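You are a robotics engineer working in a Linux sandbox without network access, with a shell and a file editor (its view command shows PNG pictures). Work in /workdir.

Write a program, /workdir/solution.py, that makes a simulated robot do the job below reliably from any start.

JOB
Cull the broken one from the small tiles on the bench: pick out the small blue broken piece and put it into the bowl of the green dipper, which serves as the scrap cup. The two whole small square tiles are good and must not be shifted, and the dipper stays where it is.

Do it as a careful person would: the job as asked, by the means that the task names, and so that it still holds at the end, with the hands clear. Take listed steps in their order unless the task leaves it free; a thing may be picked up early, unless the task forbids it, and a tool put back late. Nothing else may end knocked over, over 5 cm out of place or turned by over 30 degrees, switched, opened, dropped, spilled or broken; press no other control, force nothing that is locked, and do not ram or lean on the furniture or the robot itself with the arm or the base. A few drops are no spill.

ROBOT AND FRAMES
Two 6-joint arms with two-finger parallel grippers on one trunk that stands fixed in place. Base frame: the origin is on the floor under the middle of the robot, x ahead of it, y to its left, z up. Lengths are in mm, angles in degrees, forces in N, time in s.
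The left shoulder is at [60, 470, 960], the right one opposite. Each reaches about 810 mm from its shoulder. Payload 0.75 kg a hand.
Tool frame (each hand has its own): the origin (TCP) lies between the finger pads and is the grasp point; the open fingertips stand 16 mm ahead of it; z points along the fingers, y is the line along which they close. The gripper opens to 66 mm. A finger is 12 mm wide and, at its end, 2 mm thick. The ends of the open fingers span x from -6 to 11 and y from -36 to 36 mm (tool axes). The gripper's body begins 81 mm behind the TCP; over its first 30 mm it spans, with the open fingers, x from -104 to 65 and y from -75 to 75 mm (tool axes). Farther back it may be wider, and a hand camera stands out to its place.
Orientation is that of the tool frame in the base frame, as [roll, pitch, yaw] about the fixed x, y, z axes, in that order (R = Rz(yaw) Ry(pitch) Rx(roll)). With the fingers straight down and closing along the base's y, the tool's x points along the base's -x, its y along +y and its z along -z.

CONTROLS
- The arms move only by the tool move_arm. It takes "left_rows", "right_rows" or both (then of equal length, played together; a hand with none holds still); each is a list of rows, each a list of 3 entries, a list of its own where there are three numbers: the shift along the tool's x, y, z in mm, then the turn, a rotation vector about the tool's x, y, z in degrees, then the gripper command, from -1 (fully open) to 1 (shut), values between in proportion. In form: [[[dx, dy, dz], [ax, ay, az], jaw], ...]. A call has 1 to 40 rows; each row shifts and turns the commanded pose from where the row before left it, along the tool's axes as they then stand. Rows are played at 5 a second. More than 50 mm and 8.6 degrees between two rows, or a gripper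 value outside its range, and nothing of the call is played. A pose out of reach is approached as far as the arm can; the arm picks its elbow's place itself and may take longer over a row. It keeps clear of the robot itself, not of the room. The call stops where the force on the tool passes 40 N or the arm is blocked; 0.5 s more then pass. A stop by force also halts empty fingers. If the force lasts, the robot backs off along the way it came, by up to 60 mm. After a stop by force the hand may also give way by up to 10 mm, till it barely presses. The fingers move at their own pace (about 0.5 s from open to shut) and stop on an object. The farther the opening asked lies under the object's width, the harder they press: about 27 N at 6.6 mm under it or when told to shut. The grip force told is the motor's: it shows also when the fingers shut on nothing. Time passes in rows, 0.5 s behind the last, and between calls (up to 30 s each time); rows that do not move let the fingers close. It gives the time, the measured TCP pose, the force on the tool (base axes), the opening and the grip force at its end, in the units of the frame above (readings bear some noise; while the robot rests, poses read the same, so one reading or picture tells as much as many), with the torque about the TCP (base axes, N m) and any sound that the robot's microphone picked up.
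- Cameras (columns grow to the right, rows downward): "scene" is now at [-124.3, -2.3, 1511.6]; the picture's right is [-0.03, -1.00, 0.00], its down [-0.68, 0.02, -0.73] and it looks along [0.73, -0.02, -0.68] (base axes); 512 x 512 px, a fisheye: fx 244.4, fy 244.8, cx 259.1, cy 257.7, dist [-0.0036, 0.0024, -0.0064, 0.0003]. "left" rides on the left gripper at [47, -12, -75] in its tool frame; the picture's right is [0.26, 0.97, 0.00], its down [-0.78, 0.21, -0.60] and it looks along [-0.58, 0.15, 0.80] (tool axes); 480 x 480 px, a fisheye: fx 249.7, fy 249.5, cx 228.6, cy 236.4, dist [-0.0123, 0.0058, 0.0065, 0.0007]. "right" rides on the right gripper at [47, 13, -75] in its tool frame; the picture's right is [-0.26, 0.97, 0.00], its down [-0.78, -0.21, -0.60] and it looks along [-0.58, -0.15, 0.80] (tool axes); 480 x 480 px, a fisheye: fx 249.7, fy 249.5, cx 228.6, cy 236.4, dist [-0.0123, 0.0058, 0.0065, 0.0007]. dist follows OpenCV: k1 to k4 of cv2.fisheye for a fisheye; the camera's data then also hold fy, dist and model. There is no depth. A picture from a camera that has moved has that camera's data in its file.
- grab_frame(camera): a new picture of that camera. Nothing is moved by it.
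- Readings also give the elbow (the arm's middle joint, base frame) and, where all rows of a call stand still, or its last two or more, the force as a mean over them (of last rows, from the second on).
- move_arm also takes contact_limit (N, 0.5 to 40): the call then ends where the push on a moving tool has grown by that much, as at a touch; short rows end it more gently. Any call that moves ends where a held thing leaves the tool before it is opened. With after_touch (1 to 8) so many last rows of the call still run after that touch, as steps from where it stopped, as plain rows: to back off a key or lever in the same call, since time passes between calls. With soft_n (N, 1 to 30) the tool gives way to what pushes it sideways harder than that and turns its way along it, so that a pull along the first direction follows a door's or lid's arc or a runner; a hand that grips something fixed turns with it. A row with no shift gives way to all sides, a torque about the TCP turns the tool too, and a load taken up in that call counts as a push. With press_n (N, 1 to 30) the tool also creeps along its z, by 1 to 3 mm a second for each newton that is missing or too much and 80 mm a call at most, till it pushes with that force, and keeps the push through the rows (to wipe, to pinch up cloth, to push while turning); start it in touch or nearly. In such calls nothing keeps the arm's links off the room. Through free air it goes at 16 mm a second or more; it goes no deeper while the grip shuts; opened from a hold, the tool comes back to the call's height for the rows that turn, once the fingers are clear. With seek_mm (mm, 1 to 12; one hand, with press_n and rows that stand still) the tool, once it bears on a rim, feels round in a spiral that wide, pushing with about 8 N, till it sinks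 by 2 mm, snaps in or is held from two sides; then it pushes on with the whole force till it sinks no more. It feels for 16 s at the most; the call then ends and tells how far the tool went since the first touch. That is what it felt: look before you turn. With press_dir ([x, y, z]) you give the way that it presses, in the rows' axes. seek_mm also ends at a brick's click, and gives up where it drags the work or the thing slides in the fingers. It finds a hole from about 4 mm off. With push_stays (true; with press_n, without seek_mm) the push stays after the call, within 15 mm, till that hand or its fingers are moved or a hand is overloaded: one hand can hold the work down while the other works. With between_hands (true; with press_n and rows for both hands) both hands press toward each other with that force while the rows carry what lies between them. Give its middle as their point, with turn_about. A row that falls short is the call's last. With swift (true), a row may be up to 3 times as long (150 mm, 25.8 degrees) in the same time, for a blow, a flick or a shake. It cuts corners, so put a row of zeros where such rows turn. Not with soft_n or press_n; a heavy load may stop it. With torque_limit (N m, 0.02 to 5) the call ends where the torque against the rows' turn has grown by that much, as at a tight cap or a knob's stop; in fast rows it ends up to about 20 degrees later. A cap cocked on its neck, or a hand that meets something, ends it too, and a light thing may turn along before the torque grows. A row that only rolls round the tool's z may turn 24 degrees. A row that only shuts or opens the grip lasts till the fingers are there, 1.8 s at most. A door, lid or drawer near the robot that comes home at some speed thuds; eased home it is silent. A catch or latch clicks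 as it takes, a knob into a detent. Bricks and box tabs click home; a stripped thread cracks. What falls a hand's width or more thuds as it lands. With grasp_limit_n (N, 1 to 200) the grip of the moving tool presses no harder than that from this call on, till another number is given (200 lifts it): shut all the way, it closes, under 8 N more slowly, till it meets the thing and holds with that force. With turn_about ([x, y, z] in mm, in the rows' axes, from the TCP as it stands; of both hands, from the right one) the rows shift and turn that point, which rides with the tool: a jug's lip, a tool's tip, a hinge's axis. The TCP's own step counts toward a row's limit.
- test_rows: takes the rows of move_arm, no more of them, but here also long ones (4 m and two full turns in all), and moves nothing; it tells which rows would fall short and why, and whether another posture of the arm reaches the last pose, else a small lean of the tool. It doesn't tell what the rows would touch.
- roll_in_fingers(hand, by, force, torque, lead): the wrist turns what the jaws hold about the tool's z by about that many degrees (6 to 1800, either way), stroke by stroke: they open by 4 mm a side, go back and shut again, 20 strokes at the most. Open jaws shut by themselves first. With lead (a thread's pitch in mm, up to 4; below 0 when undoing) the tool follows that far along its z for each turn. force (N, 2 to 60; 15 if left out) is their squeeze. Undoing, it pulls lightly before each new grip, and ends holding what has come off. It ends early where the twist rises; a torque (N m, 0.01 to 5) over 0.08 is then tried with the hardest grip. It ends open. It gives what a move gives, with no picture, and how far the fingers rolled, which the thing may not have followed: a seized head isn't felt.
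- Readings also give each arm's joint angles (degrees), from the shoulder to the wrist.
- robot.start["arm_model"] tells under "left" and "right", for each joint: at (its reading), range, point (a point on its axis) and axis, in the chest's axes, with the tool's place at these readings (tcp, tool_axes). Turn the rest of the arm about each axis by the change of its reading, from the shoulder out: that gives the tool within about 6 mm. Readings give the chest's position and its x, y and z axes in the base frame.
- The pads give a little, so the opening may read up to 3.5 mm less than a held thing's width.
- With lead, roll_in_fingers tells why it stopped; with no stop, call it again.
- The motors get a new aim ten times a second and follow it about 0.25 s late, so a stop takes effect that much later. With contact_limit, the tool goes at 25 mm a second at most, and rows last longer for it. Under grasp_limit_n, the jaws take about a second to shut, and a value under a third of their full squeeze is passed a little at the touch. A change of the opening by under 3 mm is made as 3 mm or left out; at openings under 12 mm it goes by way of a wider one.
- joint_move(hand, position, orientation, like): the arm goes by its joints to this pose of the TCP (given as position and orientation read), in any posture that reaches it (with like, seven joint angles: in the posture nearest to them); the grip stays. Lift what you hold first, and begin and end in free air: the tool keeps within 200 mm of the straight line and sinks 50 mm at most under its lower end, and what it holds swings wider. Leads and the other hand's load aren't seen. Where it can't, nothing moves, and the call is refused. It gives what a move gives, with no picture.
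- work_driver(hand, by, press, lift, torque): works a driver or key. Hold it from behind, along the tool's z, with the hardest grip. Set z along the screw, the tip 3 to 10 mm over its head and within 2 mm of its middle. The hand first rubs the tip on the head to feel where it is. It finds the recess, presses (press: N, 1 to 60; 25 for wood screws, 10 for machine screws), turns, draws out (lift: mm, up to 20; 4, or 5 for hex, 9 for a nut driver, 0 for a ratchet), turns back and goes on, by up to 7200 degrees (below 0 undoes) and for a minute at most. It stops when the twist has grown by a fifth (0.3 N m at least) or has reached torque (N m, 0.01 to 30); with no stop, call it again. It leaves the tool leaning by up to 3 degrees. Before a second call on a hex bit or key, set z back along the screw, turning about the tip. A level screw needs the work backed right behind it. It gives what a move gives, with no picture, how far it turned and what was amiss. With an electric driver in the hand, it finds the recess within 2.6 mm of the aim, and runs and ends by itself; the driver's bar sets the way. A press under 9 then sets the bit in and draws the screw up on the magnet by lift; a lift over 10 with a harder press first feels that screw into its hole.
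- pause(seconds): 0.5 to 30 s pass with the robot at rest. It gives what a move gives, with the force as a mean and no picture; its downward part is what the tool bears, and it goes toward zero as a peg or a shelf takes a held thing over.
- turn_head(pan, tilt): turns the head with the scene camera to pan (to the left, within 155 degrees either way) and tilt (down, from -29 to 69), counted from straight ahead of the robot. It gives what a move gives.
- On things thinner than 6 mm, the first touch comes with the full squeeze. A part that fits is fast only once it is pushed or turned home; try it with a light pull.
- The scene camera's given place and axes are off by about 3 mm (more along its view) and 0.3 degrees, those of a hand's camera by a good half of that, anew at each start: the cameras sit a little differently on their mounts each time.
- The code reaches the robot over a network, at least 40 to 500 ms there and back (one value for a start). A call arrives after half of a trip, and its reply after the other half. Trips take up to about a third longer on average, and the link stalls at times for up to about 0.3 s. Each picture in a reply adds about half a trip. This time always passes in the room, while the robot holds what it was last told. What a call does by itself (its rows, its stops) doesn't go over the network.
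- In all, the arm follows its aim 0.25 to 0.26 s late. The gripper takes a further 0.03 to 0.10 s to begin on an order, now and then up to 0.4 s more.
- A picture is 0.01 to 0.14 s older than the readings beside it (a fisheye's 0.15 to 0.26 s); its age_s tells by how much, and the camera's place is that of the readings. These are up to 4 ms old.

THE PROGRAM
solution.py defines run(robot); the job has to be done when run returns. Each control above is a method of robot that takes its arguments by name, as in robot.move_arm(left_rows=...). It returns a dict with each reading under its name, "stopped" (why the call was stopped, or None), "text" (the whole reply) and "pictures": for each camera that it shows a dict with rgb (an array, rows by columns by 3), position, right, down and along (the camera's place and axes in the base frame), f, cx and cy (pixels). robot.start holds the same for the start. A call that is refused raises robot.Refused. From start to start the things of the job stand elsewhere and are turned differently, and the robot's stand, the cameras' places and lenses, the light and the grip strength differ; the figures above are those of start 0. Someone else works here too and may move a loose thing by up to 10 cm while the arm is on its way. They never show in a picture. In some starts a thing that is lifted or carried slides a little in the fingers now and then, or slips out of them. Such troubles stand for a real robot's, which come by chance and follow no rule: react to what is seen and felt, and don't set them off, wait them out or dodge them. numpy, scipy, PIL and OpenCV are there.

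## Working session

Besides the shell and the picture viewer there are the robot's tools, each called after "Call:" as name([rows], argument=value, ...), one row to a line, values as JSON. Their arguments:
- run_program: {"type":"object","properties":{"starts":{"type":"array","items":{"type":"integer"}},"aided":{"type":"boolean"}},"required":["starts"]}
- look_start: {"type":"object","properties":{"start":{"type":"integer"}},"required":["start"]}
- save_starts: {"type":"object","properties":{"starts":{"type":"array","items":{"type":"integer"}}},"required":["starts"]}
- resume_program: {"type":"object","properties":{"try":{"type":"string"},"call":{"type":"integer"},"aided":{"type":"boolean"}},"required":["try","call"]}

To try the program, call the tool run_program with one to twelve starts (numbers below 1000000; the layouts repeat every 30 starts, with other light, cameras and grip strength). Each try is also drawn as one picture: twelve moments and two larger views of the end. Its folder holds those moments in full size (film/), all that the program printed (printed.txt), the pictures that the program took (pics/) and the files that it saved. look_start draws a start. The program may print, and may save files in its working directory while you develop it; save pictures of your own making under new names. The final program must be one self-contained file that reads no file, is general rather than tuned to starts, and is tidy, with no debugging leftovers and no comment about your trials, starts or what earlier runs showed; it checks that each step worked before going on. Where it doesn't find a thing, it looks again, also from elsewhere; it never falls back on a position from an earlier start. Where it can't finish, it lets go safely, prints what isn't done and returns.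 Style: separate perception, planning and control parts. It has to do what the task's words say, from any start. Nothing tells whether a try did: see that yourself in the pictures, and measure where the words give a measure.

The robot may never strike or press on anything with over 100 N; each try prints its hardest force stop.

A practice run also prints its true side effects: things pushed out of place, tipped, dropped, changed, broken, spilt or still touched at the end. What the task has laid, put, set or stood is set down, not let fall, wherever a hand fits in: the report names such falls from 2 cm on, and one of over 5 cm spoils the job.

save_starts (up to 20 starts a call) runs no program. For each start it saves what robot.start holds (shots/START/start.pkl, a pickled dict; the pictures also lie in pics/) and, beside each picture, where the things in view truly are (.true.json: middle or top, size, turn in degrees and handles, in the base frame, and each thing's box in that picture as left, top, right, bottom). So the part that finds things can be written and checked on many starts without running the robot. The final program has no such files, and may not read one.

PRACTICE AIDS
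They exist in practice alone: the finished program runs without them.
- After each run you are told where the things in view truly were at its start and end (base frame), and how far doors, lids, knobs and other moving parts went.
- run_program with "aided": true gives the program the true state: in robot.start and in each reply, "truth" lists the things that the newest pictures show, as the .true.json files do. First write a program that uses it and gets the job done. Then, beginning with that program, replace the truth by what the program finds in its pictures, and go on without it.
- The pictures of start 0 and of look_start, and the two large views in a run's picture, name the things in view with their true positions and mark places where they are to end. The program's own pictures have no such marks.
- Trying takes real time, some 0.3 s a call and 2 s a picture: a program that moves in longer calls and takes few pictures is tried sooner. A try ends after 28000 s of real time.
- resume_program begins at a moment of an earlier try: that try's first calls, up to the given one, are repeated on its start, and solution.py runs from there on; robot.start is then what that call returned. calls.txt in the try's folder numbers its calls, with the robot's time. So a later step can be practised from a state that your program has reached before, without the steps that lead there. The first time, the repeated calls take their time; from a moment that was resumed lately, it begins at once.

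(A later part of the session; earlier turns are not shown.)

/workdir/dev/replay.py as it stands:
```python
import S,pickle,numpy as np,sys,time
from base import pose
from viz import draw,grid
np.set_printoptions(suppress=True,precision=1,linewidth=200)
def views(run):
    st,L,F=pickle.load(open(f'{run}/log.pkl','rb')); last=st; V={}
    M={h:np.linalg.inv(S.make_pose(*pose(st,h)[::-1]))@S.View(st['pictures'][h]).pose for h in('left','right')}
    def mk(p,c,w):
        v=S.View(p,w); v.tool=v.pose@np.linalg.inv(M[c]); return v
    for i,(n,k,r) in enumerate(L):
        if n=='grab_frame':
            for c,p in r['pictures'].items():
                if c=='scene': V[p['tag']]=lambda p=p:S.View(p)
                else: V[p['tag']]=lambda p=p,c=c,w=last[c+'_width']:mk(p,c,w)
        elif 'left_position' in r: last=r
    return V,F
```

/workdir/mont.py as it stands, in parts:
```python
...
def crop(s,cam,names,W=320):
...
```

Call:
run_program(starts=[180,182,184,187,189,191,193,195,197,199,201,206])

```text
start 180: the program ran to its end; ended at 328 s after 158 calls; force stops 0; side effects: none; picture: runs/015_start180/film.png
truly, at the start (base frame, mm): broken tile piece middle [503.0, -133.0, 891.0], turned -90.0 degrees; green dipper middle [552.0, 17.0, 871.0], turned -95.0 degrees; small diamond tile middle [500.0, -130.0, 874.0], turned -90.0 degrees; small flower tile middle [500.0, -130.0, 858.0], turned -90.0 degrees; stirring stick middle [610.0, -197.0, 1006.0], turned -115.0 degrees; ladle middle [481.0, 381.0, 973.0], turned 99.0 degrees
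truly, at the end (base frame, mm): broken tile piece middle [584.0, 41.0, 876.0], turned 157.0 degrees; green dipper middle [550.0, 9.0, 873.0], turned -119.0 degrees; ladle middle [481.0, 381.0, 973.0], turned 99.0 degrees; stirring stick middle [610.0, -197.0, 1006.0], turned -115.0 degrees; small diamond tile middle [500.0, -130.0, 874.0], turned -90.0 degrees; small flower tile middle [500.0, -130.0, 858.0], turned -90.0 degrees; slurry basin middle [533.0, 447.0, 959.0], turned -90.0 degrees; grey rag middle [699.0, -264.0, 1017.0], turned -120.0 degrees; wooden lath middle [535.0, -490.0, 858.0], turned -102.0 degrees
[62] INJECT D
[64] Setback: the piece slipped out of the left hand.
[158] The broken piece lies in the dipper's bowl.

start 182: the program ran to its end; ended at 230 s after 120 calls; force stops 1, the hardest at 40 N; side effects: none; picture: runs/015_start182/film.png
truly, at the start (base frame, mm): broken tile piece middle [553.0, -132.0, 891.0], turned -90.0 degrees; green dipper middle [547.0, 103.0, 871.0], turned 81.0 degrees; small diamond tile middle [550.0, -130.0, 874.0], turned -90.0 degrees; small flower tile middle [550.0, -130.0, 858.0], turned -90.0 degrees; stirring stick middle [660.0, -196.0, 1006.0], turned -115.0 degrees; ladle middle [531.0, 382.0, 973.0], turned 99.0 degrees
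truly, at the end (base frame, mm): broken tile piece middle [547.0, 59.0, 880.0], turned -179.0 degrees; green dipper middle [548.0, 104.0, 871.0], turned 84.0 degrees; ladle middle [531.0, 382.0, 973.0], turned 99.0 degrees; small diamond tile middle [550.0, -130.0, 874.0], turned -90.0 degrees; slurry basin middle [583.0, 447.0, 959.0], turned -90.0 degrees; stirring stick middle [660.0, -196.0, 1006.0], turned -115.0 degrees; small flower tile middle [550.0, -130.0, 858.0], turned -90.0 degrees
[35] INJECT A
[37] Setback: the right arm was stopped: stopped in row 2 (right hand): the force on the tool passed its limit at 40 N (the readings are from after the stop); the commanded pose is now the measured one.
[120] The broken piece lies in the dipper's bowl.

start 184: the program ran to its end; ended at 736 s after 304 calls; force stops 0; side effects: none; picture: runs/015_start184/film.png
truly, at the start (base frame, mm): broken tile piece middle [453.0, -132.0, 891.0], turned -90.0 degrees; green dipper middle [444.0, 93.0, 871.0], turned 68.0 degrees; stirring stick middle [560.0, -196.0, 1006.0], turned -115.0 degrees; small diamond tile middle [450.0, -130.0, 874.0], turned -90.0 degrees; small flower tile middle [450.0, -130.0, 858.0], turned -90.0 degrees; grey rag middle [649.0, -263.0, 1017.0], turned -120.0 degrees; ladle middle [431.0, 382.0, 973.0], turned 99.0 degrees; round wooden lid middle [700.0, -170.0, 986.0], turned -90.0 degrees; rusty corner iron middle [708.0, -45.0, 1016.0], turned -78.0 degrees; wooden lath middle [485.0, -490.0, 858.0], turned -102.0 degrees
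truly, at the end (base frame, mm): broken tile piece middle [458.0, -33.0, 859.0], turned 115.0 degrees; green dipper middle [444.0, 93.0, 871.0], turned 68.0 degrees; ladle middle [431.0, 382.0, 973.0], turned 99.0 degrees; stirring stick middle [560.0, -196.0, 1006.0], turned -115.0 degrees; small diamond tile middle [450.0, -131.0, 874.0], turned -90.0 degrees; slurry basin middle [483.0, 447.0, 959.0], turned -90.0 degrees; small flower tile middle [450.0, -130.0, 858.0], turned -90.0 degrees; grey rag middle [649.0, -263.0, 1017.0], turned -120.0 degrees; wooden lath middle [485.0, -490.0, 858.0], turned -102.0 degrees
[61] INJECT C
[64] Setback: the piece slipped out of the left hand.
[84] Setback: the piece is no longer where it was.
[104] Setback: the piece is no longer where it was.
[127] Setback: the piece is no longer where it was.
[152] Setback: the piece is no longer where it was.
[177] Setback: the piece is no longer where it was.
[195] Setback: the piece could not be made out from near by.
[216] Setback: the piece is no longer where it was.
[239] Setback: the piece is no longer where it was.
[264] Setback: the piece is no longer where it was.
[285] Setback: the piece is no longer where it was.
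[303] Setback: the piece could not be made out from near by.
[304] Not done: the broken piece is not in the dipper's bowl.

start 187: the program ran to its end; ended at 303 s after 156 calls; force stops 0; side effects: green dipper was pushed out of place; picture: runs/015_start187/film.png
truly, at the start (base frame, mm): broken tile piece middle [453.0, -182.0, 891.0], turned -90.0 degrees; green dipper middle [457.0, 3.0, 871.0], turned -125.0 degrees; small diamond tile middle [450.0, -180.0, 874.0], turned -90.0 degrees; stirring stick middle [560.0, -246.0, 1006.0], turned -115.0 degrees; small flower tile middle [450.0, -180.0, 858.0], turned -90.0 degrees; ladle middle [431.0, 332.0, 973.0], turned 99.0 degrees; grey rag middle [649.0, -313.0, 1017.0], turned -120.0 degrees; round wooden lid middle [700.0, -220.0, 986.0], turned -90.0 degrees; slurry basin middle [483.0, 397.0, 959.0], turned -90.0 degrees; rusty corner iron middle [708.0, -95.0, 1016.0], turned -78.0 degrees
truly, at the end (base frame, mm): broken tile piece middle [457.0, 37.0, 875.0], turned -20.0 degrees; green dipper middle [430.0, 20.0, 866.0], turned -153.0 degrees; ladle middle [431.0, 332.0, 973.0], turned 99.0 degrees; stirring stick middle [563.0, -244.0, 1006.0], turned -115.0 degrees; slurry basin middle [483.0, 397.0, 959.0], turned -90.0 degrees; small diamond tile middle [446.0, -182.0, 874.0], turned -90.0 degrees; small flower tile middle [450.0, -180.0, 858.0], turned -90.0 degrees; grey rag middle [651.0, -312.0, 1017.0], turned -121.0 degrees; wooden lath middle [485.0, -540.0, 858.0], turned -102.0 degrees
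[72] INJECT C
[75] Setback: the piece slipped out of the left hand.
[156] The broken piece lies in the dipper's bowl.

start 189: the program ran to its end; ended at 671 s after 263 calls; force stops 0; side effects: none; picture: runs/015_start189/film.png
truly, at the start (base frame, mm): broken tile piece middle [503.0, -132.0, 891.0], turned -90.0 degrees; green dipper middle [494.0, 101.0, 871.0], turned 63.0 degrees; small diamond tile middle [500.0, -130.0, 874.0], turned -90.0 degrees; small flower tile middle [500.0, -130.0, 858.0], turned -90.0 degrees; stirring stick middle [610.0, -196.0, 1006.0], turned -115.0 degrees; ladle middle [481.0, 382.0, 973.0], turned 99.0 degrees; grey rag middle [699.0, -263.0, 1017.0], turned -120.0 degrees
truly, at the end (base frame, mm): broken tile piece middle [544.0, -57.0, 859.0], turned -85.0 degrees; green dipper middle [494.0, 101.0, 871.0], turned 63.0 degrees; ladle middle [481.0, 382.0, 973.0], turned 99.0 degrees; stirring stick middle [610.0, -196.0, 1006.0], turned -115.0 degrees; small diamond tile middle [500.0, -131.0, 874.0], turned -91.0 degrees; small flower tile middle [500.0, -130.0, 858.0], turned -90.0 degrees; slurry basin middle [533.0, 447.0, 959.0], turned -90.0 degrees; wooden lath middle [535.0, -490.0, 858.0], turned -102.0 degrees; grey rag middle [699.0, -263.0, 1017.0], turned -120.0 degrees
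[33] INJECT B
[35] Setback: the piece slipped out of the right hand.
[55] Setback: the piece is no longer where it was.
[76] Setback: the piece is no longer where it was.
[97] Setback: the piece is no longer where it was.
[118] Setback: the piece is no longer where it was.
[138] Setback: the piece is no longer where it was.
[159] Setback: the piece is no longer where it was.
[178] Setback: the piece is no longer where it was.
[199] Setback: the piece is no longer where it was.
[220] Setback: the piece is no longer where it was.
[240] Setback: the piece is no longer where it was.
[261] Setback: the piece is no longer where it was.
[263] Not done: the broken piece is not in the dipper's bowl.

start 191: the program ran to its end; ended at 277 s after 138 calls; force stops 0; side effects: none; picture: runs/015_start191/film.png
truly, at the start (base frame, mm): broken tile piece middle [453.0, -182.0, 891.0], turned -90.0 degrees; green dipper middle [483.0, 26.0, 871.0], turned 95.0 degrees; stirring stick middle [560.0, -246.0, 1006.0], turned -115.0 degrees; small diamond tile middle [450.0, -180.0, 874.0], turned -90.0 degrees; small flower tile middle [450.0, -180.0, 858.0], turned -90.0 degrees; ladle middle [431.0, 332.0, 973.0], turned 99.0 degrees; grey rag middle [649.0, -313.0, 1017.0], turned -120.0 degrees; slurry basin middle [483.0, 397.0, 959.0], turned -90.0 degrees
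truly, at the end (base frame, mm): broken tile piece middle [492.0, -21.0, 882.0], turned 155.0 degrees; green dipper middle [483.0, 27.0, 871.0], turned 95.0 degrees; ladle middle [431.0, 332.0, 973.0], turned 99.0 degrees; stirring stick middle [560.0, -246.0, 1006.0], turned -115.0 degrees; slurry basin middle [483.0, 397.0, 959.0], turned -90.0 degrees; small diamond tile middle [450.0, -180.0, 874.0], turned -90.0 degrees; small flower tile middle [450.0, -180.0, 858.0], turned -90.0 degrees; grey rag middle [649.0, -313.0, 1017.0], turned -120.0 degrees; wooden lath middle [485.0, -540.0, 858.0], turned -102.0 degrees; round wooden lid middle [700.0, -220.0, 986.0], turned -90.0 degrees
[35] INJECT A
[41] Setback: the piece slipped out of the right hand.
[138] The broken piece lies in the dipper's bowl.

start 193: the program ran to its end; ended at 221 s after 127 calls; force stops 0; side effects: none; picture: runs/015_start193/film.png
truly, at the start (base frame, mm): broken tile piece middle [503.0, -182.0, 891.0], turned -90.0 degrees; green dipper middle [501.0, 10.0, 871.0], turned -136.0 degrees; small diamond tile middle [500.0, -180.0, 874.0], turned -90.0 degrees; small flower tile middle [500.0, -180.0, 858.0], turned -90.0 degrees; stirring stick middle [610.0, -246.0, 1006.0], turned -115.0 degrees; ladle middle [481.0, 332.0, 973.0], turned 99.0 degrees; grey rag middle [699.0, -313.0, 1017.0], turned -120.0 degrees
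truly, at the end (base frame, mm): broken tile piece middle [528.0, 34.0, 876.0], turned 99.0 degrees; green dipper middle [503.0, 14.0, 871.0], turned -134.0 degrees; ladle middle [481.0, 332.0, 973.0], turned 99.0 degrees; slurry basin middle [533.0, 397.0, 959.0], turned -90.0 degrees; small diamond tile middle [500.0, -180.0, 874.0], turned -90.0 degrees; stirring stick middle [610.0, -246.0, 1006.0], turned -115.0 degrees; small flower tile middle [500.0, -180.0, 858.0], turned -90.0 degrees; grey rag middle [699.0, -313.0, 1017.0], turned -120.0 degrees
[41] INJECT A
[45] Setback: the piece slipped out of the right hand.
[127] The broken piece lies in the dipper's bowl.

start 195: the program ran to its end; ended at 711 s after 386 calls; force stops 5, the hardest at 40 N; side effects: green dipper was pushed out of place; picture: runs/015_start195/film.png
truly, at the start (base frame, mm): broken tile piece middle [503.0, -183.0, 891.0], turned -90.0 degrees; green dipper middle [482.0, 43.0, 871.0], turned 76.0 degrees; small diamond tile middle [500.0, -180.0, 874.0], turned -90.0 degrees; stirring stick middle [610.0, -247.0, 1006.0], turned -115.0 degrees; small flower tile middle [500.0, -180.0, 858.0], turned -90.0 degrees; ladle middle [481.0, 331.0, 973.0], turned 99.0 degrees; grey rag middle [699.0, -314.0, 1017.0], turned -120.0 degrees
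truly, at the end (base frame, mm): broken tile piece middle [452.0, -22.0, 869.0], turned -164.0 degrees; green dipper middle [466.0, 34.0, 883.0], turned 71.0 degrees; ladle middle [481.0, 331.0, 973.0], turned 99.0 degrees; slurry basin middle [533.0, 397.0, 959.0], turned -90.0 degrees; stirring stick middle [610.0, -247.0, 1006.0], turned -115.0 degrees; small diamond tile middle [514.0, -170.0, 874.0], turned -89.0 degrees; small flower tile middle [506.0, -176.0, 858.0], turned -92.0 degrees; grey rag middle [699.0, -314.0, 1017.0], turned -120.0 degrees
[58] INJECT C
[61] Setback: the piece slipped out of the left hand.
[96] Setback: the right arm was stopped: stopped in row 3 (right hand): the force on the tool passed its limit at 40 N (the readings are from after the stop); the commanded pose is now the measured one.
[132] Setback: the right arm was stopped: stopped in row 3 (right hand): the force on the tool passed its limit at 40 N (the readings are from after the stop); the commanded pose is now the measured one.
[168] Setback: the right arm was stopped: stopped in row 3 (right hand): the force on the tool passed its limit at 40 N (the readings are from after the stop); the commanded pose is now the measured one.
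[203] Setback: the right arm was stopped: stopped in row 1 (right hand): the force on the tool passed its limit at 40 N (the readings are from after the stop); the commanded pose is now the measured one.
[245] Setback: the right arm was stopped: stopped in row 3 (right hand): the force on the tool passed its limit at 40 N (the readings are from after the stop); the commanded pose is now the measured one.
[386] The broken piece lies in the dipper's bowl.

start 197: the program ran to its end; ended at 200 s after 113 calls; force stops 0; side effects: none; picture: runs/015_start197/film.png
truly, at the start (base frame, mm): broken tile piece middle [503.0, -132.0, 891.0], turned -90.0 degrees; green dipper middle [520.0, 106.0, 871.0], turned 105.0 degrees; small diamond tile middle [500.0, -130.0, 874.0], turned -90.0 degrees; small flower tile middle [500.0, -130.0, 858.0], turned -90.0 degrees; ladle middle [481.0, 382.0, 973.0], turned 99.0 degrees; stirring stick middle [610.0, -196.0, 1006.0], turned -115.0 degrees
truly, at the end (base frame, mm): broken tile piece middle [533.0, 74.0, 876.0], turned -120.0 degrees; green dipper middle [521.0, 106.0, 871.0], turned 108.0 degrees; ladle middle [481.0, 382.0, 973.0], turned 99.0 degrees; stirring stick middle [610.0, -196.0, 1006.0], turned -115.0 degrees; slurry basin middle [533.0, 447.0, 959.0], turned -90.0 degrees; small diamond tile middle [500.0, -130.0, 874.0], turned -90.0 degrees; small flower tile middle [500.0, -130.0, 858.0], turned -90.0 degrees; wooden lath middle [535.0, -490.0, 858.0], turned -102.0 degrees; grey rag middle [699.0, -263.0, 1017.0], turned -120.0 degrees
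[33] INJECT A
[37] Setback: the piece slipped out of the right hand.
[113] The broken piece lies in the dipper's bowl.

start 199: the program ran to its end; ended at 234 s after 123 calls; force stops 0; side effects: none; picture: runs/015_start199/film.png
truly, at the start (base frame, mm): broken tile piece middle [453.0, -132.0, 891.0], turned -90.0 degrees; green dipper middle [469.0, 82.0, 871.0], turned -65.0 degrees; small diamond tile middle [450.0, -130.0, 874.0], turned -90.0 degrees; stirring stick middle [560.0, -196.0, 1006.0], turned -115.0 degrees; small flower tile middle [450.0, -130.0, 858.0], turned -90.0 degrees; ladle middle [431.0, 382.0, 973.0], turned 99.0 degrees; grey rag middle [649.0, -263.0, 1017.0], turned -120.0 degrees; slurry basin middle [483.0, 447.0, 959.0], turned -90.0 degrees
truly, at the end (base frame, mm): broken tile piece middle [448.0, 111.0, 876.0], turned 72.0 degrees; green dipper middle [468.0, 83.0, 871.0], turned -59.0 degrees; ladle middle [431.0, 382.0, 973.0], turned 99.0 degrees; stirring stick middle [560.0, -196.0, 1006.0], turned -115.0 degrees; slurry basin middle [483.0, 447.0, 959.0], turned -90.0 degrees; small diamond tile middle [450.0, -130.0, 874.0], turned -90.0 degrees; small flower tile middle [450.0, -130.0, 858.0], turned -90.0 degrees; grey rag middle [649.0, -263.0, 1017.0], turned -120.0 degrees; wooden lath middle [485.0, -490.0, 858.0], turned -102.0 degrees
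[34] INJECT B
[36] Setback: the piece slipped out of the right hand.
[123] The broken piece lies in the dipper's bowl.

start 201: the program ran to its end; ended at 222 s after 109 calls; force stops 0; side effects: none; picture: runs/015_start201/film.png
truly, at the start (base frame, mm): broken tile piece middle [453.0, -182.0, 891.0], turned -90.0 degrees; green dipper middle [428.0, 6.0, 871.0], turned 84.0 degrees; ladle middle [431.0, 332.0, 973.0], turned 99.0 degrees; slurry basin middle [483.0, 397.0, 959.0], turned -90.0 degrees; stirring stick middle [560.0, -246.0, 1006.0], turned -115.0 degrees; small diamond tile middle [450.0, -180.0, 874.0], turned -90.0 degrees; small flower tile middle [450.0, -180.0, 858.0], turned -90.0 degrees; grey rag middle [649.0, -313.0, 1017.0], turned -120.0 degrees; wooden-handled trowel middle [522.0, 720.0, 967.0], turned 70.0 degrees; long-handled border stencil middle [726.0, 433.0, 1027.0], turned -90.0 degrees; wooden lath middle [485.0, -540.0, 858.0], turned -102.0 degrees; pallet board middle [751.0, 488.0, 969.0], turned -90.0 degrees; lid middle [718.0, 292.0, 1007.0], turned -176.0 degrees; round wooden lid middle [700.0, -220.0, 986.0], turned -90.0 degrees; rusty corner iron middle [708.0, -95.0, 1016.0], turned -78.0 degrees; slurry basin middle [565.0, 842.0, 959.0], turned -90.0 degrees
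truly, at the end (base frame, mm): broken tile piece middle [422.0, -30.0, 877.0], turned -70.0 degrees; green dipper middle [428.0, 5.0, 871.0], turned 83.0 degrees; ladle middle [431.0, 332.0, 973.0], turned 99.0 degrees; slurry basin middle [483.0, 397.0, 959.0], turned -90.0 degrees; stirring stick middle [560.0, -246.0, 1006.0], turned -115.0 degrees; small diamond tile middle [450.0, -180.0, 874.0], turned -90.0 degrees; small flower tile middle [450.0, -180.0, 858.0], turned -90.0 degrees; grey rag middle [649.0, -313.0, 1017.0], turned -120.0 degrees; wooden lath middle [485.0, -540.0, 858.0], turned -102.0 degrees
[34] INJECT B
[36] Setback: the piece slipped out of the right hand.
[109] The broken piece lies in the dipper's bowl.

start 206: the program ran to its end; ended at 336 s after 164 calls; force stops 0; side effects: none; picture: runs/015_start206/film.png
truly, at the start (base frame, mm): broken tile piece middle [503.0, -133.0, 891.0], turned -90.0 degrees; green dipper middle [483.0, 103.0, 871.0], turned -90.0 degrees; small diamond tile middle [500.0, -130.0, 874.0], turned -90.0 degrees; small flower tile middle [500.0, -130.0, 858.0], turned -90.0 degrees; stirring stick middle [610.0, -197.0, 1006.0], turned -115.0 degrees; ladle middle [481.0, 381.0, 973.0], turned 99.0 degrees
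truly, at the end (base frame, mm): broken tile piece middle [472.0, 146.0, 876.0], turned 125.0 degrees; green dipper middle [459.0, 116.0, 871.0], turned -107.0 degrees; ladle middle [481.0, 381.0, 973.0], turned 99.0 degrees; stirring stick middle [610.0, -197.0, 1006.0], turned -115.0 degrees; slurry basin middle [533.0, 447.0, 959.0], turned -90.0 degrees; small diamond tile middle [500.0, -130.0, 874.0], turned -90.0 degrees; small flower tile middle [500.0, -130.0, 858.0], turned -90.0 degrees; wooden lath middle [535.0, -490.0, 858.0], turned -102.0 degrees; grey rag middle [699.0, -264.0, 1017.0], turned -120.0 degrees
[38] INJECT B
[40] Setback: the piece slipped out of the right hand.
[84] Setback: the piece had to be laid down, to be taken another way.
[164] The broken piece lies in the dipper's bowl.
```

```bash
cd /workdir/dev; awk '/INJECT/{p=1} p' ../runs/015_start189/dev.txt | head -60 | cut -c1-190; echo; awk '/INJECT/{p=1} p' ../runs/015_start184/dev.txt | grep 'piece\|Setb' | head -24 | cut -c1-190; cat t18.py
```

```text
>>> INJECT B
 34 t=71.3 right n=15 [506.6, -39.1, 1013.5] F [13.9, 6.5, 4.9] w 0.0 25.4 q [ 32  35  62  51  59 -75]   
 35 t=73.0 right n=4 [505.3, -37.7, 1002.4] F [13.6, 7.0, 5.1] w 0.0 25.8 q [ 32  35  65  52  57 -78]   
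>>> Setback: the piece slipped out of the right hand.
 36 t=74.9 right n=3 [505.3, -37.5, 1000.4] F [5.6, 2.7, 0.2] w 60.2 0.0 q [ 32  35  65  52  57 -78]   
 37 t=80.2 right n=22 [280.3, -270.4, 1135.0] F [-0.5, 0.2, -10.2] w 60.2 0.0 q [ 42 -10  86   0 104  42]   
      green 0.483
   [39s] spot_bowl [477.  72. 920.]
 40 t=86.4 left n=16 [397.2, 24.3, 1044.7] F [-13.6, 18.4, -7.3] w 65.9 0.0 q [54 28 55 -3 78 10]   
 42 t=90.0 left n=11 [501.8, 132.6, 1040.2] F [-10.4, 7.0, -9.2] w 65.9 0.1 q [36 28 56  3 77 -8]   
        tilt 20 to 76
   [43l] find_bowl q=0.96 (array([471.6,  71.4, 924.9]), array([-4.9, -0.8,  4.9])) [-19.1   4.6   0. ]
      blue 0
      blue 0
 44 t=100.6 left n=15 [282.4, 269.3, 1137.1] F [10.2, -6.9, 6.5] w 65.9 0.1 q [ 42 -10  86   0 104  42]   
      peak 0.181
   [46s] spot_piece [512. -50. 891.]
 47 t=107.8 right n=21 [495.3, -68.9, 976.7] F [-21.0, -18.5, -6.0] w 60.2 0.0 q [ 43  41  44   0  80 -48]   
   [48r] find_resting_piece q=0.80 (array([538.3, -58.4, 883.3]), array([26.3, -8.4, -7.7])) 
 49 t=115.1 right n=22 [488.1, -53.0, 975.9] F [-0.2, -0.5, 4.7] w 60.2 0.0 q [ 53  39  53 -28  72  54]   
 50 t=116.8 right n=3 [488.6, -52.8, 974.4] F [-4.2, -5.7, 0.3] w 52.2 0.0 q [ 53  39  53 -28  72  55]   
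 51 t=119.1 right n=7 [503.2, -54.2, 943.5] F [3.7, 5.1, 6.9] w 52.2 0.0 q [ 52  42  54 -28  68  55]   
 52 t=120.5 right n=3 [504.6, -55.6, 936.1] F [-3.1, -4.8, 2.6] w 52.2 0.0 q [ 52  42  54 -29  68  56]   
 53 t=122.0 right n=3 [504.8, -54.3, 935.7] F [-4.4, -4.6, 0.3] w 52.2 0.0 q [ 52  43  54 -29  67  56]   
 54 t=123.6 right n=3 [505.0, -55.3, 935.3] F [-4.8, -6.6, -4.0] w 52.2 0.0 q [ 51  43  54 -29  67  56]   
   [55r] track_resting_piece q=0.44 (array([512.9, -42.6, 897.8]), array([-25.4,  15.8,  14.5])) [ 8.2  8.4 18.1]
>>> Setback: the piece is no longer where it was.
 56 t=127.6 right n=9 [465.6, -53.0, 985.2] F [-0.1, -1.8, -9.1] w 52.2 0.0 q [ 55  37  55 -28  75  55]   
 57 t=132.1 right n=18 [282.4, -268.1, 1137.1] F [7.5, 7.9, 4.1] w 52.2 0.2 q [ 42  -9  86   0 104  42]   
      green 0.481
   [59s] spot_bowl [476.  72. 920.]
 60 t=138.3 left n=16 [400.4, 24.4, 1042.9] F [-11.7, 15.4, -6.2] w 65.9 0.1 q [54 28 55 -3 77 10]   
 62 t=141.9 left n=11 [501.4, 135.0, 1032.6] F [-5.3, 2.4, -8.6] w 65.9 0.1 q [36 28 58  3 76 -8]   
        tilt 20 to 77
   [63l] find_bowl q=0.96 (array([471.6,  71.3, 924.4]), array([-4.8, -1.1,  4.4])) [-19.2   4.4   0. ]
      blue 0
      blue 0
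 64 t=150.8 right n=3 [280.9, -269.8, 1137.7] F [4.4, 4.7, 4.1] w 65.9 0.1 q [ 42 -10  86   0 104  42]   
 65 t=154.8 left n=15 [284.0, 268.5, 1137.9] F [10.1, -7.3, 7.0] w 65.9 0.0 q [ 42  -9  85   0 104  42]   
      peak 0.181
   [67s] spot_piece [512. -50. 891.]
 68 t=162.0 right n=21 [493.3, -66.8, 976.1] F [-22.2, -19.9, -5.2] w 65.9 0.1 q [ 43  41  44   0  80 -48]   
   [69r] find_resting_piece q=0.76 (array([538.5, -58. , 882.8]), array([26.5, -8. , -8.2])) 
 70 t=171.1 right n=22 [487.1, -51.8, 973.2] F [4.9, 6.1, 8.2] w 65.9 0.1 q [ 53  40  53 -29  72  56]   
 71 t=172.7 right n=3 [486.8, -52.0, 972.3] F [-2.3, -4.8, 2.0] w 52.1 0.1 q [ 53  40  53 -29  72  56]   
 72 t=175.0 right n=7 [502.1, -51.7, 935.5] F [-11.3, -14.3, -1.2] w 52.1 0.1 q [ 52  44  53 -30  69  56]   
 73 t=176.5 right n=3 [505.9, -53.2, 936.1] F [-0.3, 1.8, 1.6] w 52.1 0.0 q [ 52  44  53 -30  68  56]   
 74 t=177.9 right n=3 [506.0, -53.3, 936.0] F [3.8, 4.1, -1.4] w 52.1 0.2 q [ 52  44  53 -30  68  56]   
 75 t=179.4 right n=3 [505.3, -54.8, 933.1] F [17.3, 21.0, 2.3] w 52.1 0.1 q [ 52  44  53 -30  68  56]   
   [76r] track_resting_piece q=0.40 (array([516.2, -42. , 893.1]), array([-22.3,  16. ,  10.2])) [13.9  4.8 16.5]
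>>> Setback: the piece is no longer where it was.
 77 t=183.8 right n=9 [462.5, -49.7, 991.1] F [-1.4, -2.4, -8.9] w 52.1 0.0 q [ 56  37  53 -30  77  56]   
 78 t=188.3 right n=18 [281.5, -265.3, 1138.5] F [9.7, 10.9, 7.1] w 52.1 0.1 q [ 43  -9  85   0 104  43]   
      green 0.479
   [80s] spot_bowl [477.  72. 920.]
 81 t=194.6 left n=16 [397.6, 25.0, 1043.5] F [-13.5, 19.4, -8.2] w 65.9 0.1 q [54 28 56 -3 77 10]   
 83 t=198.2 left n=11 [499.9, 133.8, 1038.9] F [-9.6, 6.1, -8.5] w 65.9 0.1 q [36 28 57  3 77 -8]   
        tilt 20 to 76
   [84l] find_bowl q=0.96 (array([471.4,  71.4, 924.8]), array([-5.1, -0.9,  4.8])) [-19.1   4.6   0. ]
      blue 0

>>> Setback: the piece slipped out of the left hand.
   [75s] spot_piece [446. -28. 891.]
   [77r] find_resting_piece q=0.48 (array([453.3, -57.8, 884.7]), array([  7.3, -29.8,  -6.3])) 
   [77r] spot_piece [456. -50. 891.]
   [79r] find_resting_piece q=0.69 (array([460.7, -46.6, 851.9]), array([  4.7,   3.4, -39.1])) 
   [84r] track_resting_piece q=0.33 (array([461.3, -45.2, 867. ]), array([ 0.6,  1.4, 15.1])) [  1.2 -17.3  -7. ]
>>> Setback: the piece is no longer where it was.
   [96s] spot_piece [446. -28. 891.]
   [98r] find_resting_piece q=0.66 (array([446.6, -60.4, 895.3]), array([  0.6, -32.4,   4.3])) 
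   [98r] spot_piece [456. -50. 891.]
   [100r] find_resting_piece q=0.76 (array([460.6, -46.8, 849.8]), array([  4.6,   3.2, -41.2])) 
   [104r] track_resting_piece q=0.30 (array([462.4, -45.7, 869.3]), array([ 1.8,  1.2, 19.6])) [  1.9 -16.3  -4.9]
>>> Setback: the piece is no longer where it was.
   [116s] spot_piece [446. -28. 891.]
   [118r] find_resting_piece q=0.77 (array([446.9, -59.8, 892.8]), array([  0.9, -31.8,   1.8])) 
   [122r] track_resting_piece q=0.50 (array([456.3, -67.6, 895. ]), array([ 9.4, -7.8,  2.2])) [-0.4  5.1 -0.1]
   [127r] track_resting_piece q=0.43 (array([460.7, -71.3, 897.1]), array([ 4.4, -3.7,  2.1])) [1.2 4.6 2.1]
>>> Setback: the piece is no longer where it was.
   [139s] spot_piece [446. -28. 891.]
   [141r] find_resting_piece q=0.73 (array([446.4, -61. , 895.8]), array([  0.4, -33. ,   4.8])) 
   [147r] track_resting_piece q=0.69 (array([455.6, -68. , 895.4]), array([ 9.2, -7. , -0.4])) [-0.   6.   0.5]
   [150r] track_resting_piece q=0.52 (array([462.7, -73. , 901.3]), array([ 7.1, -5.1,  5.9])) [ 1.8  1.9 -2. ]
   [152r] track_resting_piece q=0.40 (array([466.8, -78.1, 898.1]), array([ 4.1, -5. , -3.2])) [-2.7 -0.  -6.1]
>>> Setback: the piece is no longer where it was.
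from replay import *
import cv2
ims=[]
for spec in sys.argv[1:]:
    run,*tags=spec.split(',')
    V,F=views('../runs/'+run)
    for t in tags:
        v=V[t](); im=np.clip(v.rgb,0,255).astype(np.uint8)
        if t[-1]=='s': im=im[176:336,190:350]
        im=cv2.resize(im,(400,400),interpolation=cv2.INTER_CUBIC); cv2.putText(im,run[4:]+' '+t,(5,20),0,.6,(255,0,0),2); ims.append(im)
grid(ims,4,'../v.png')
```

```bash
cd /workdir/dev; python3 - <<'E'
from PIL import Image
ims=[]
for r,rows in (('015_start189',(2,4)),('015_start184',(3,5))):
    im=Image.open(f'../runs/{r}/fits.png'); ims.append(im.crop((0,300*rows[0]-300,1800,300*rows[1]-300)))
o=Image.new('RGB',(1800,1200)); o.paste(ims[0],(0,0)); o.paste(ims[1],(0,600)); o.save('../v2.png')
E
python3 t18.py 015_start189,46s,48r,55r,69r 015_start184,75s,77r,79r,84r
```

```text
(no output)
```

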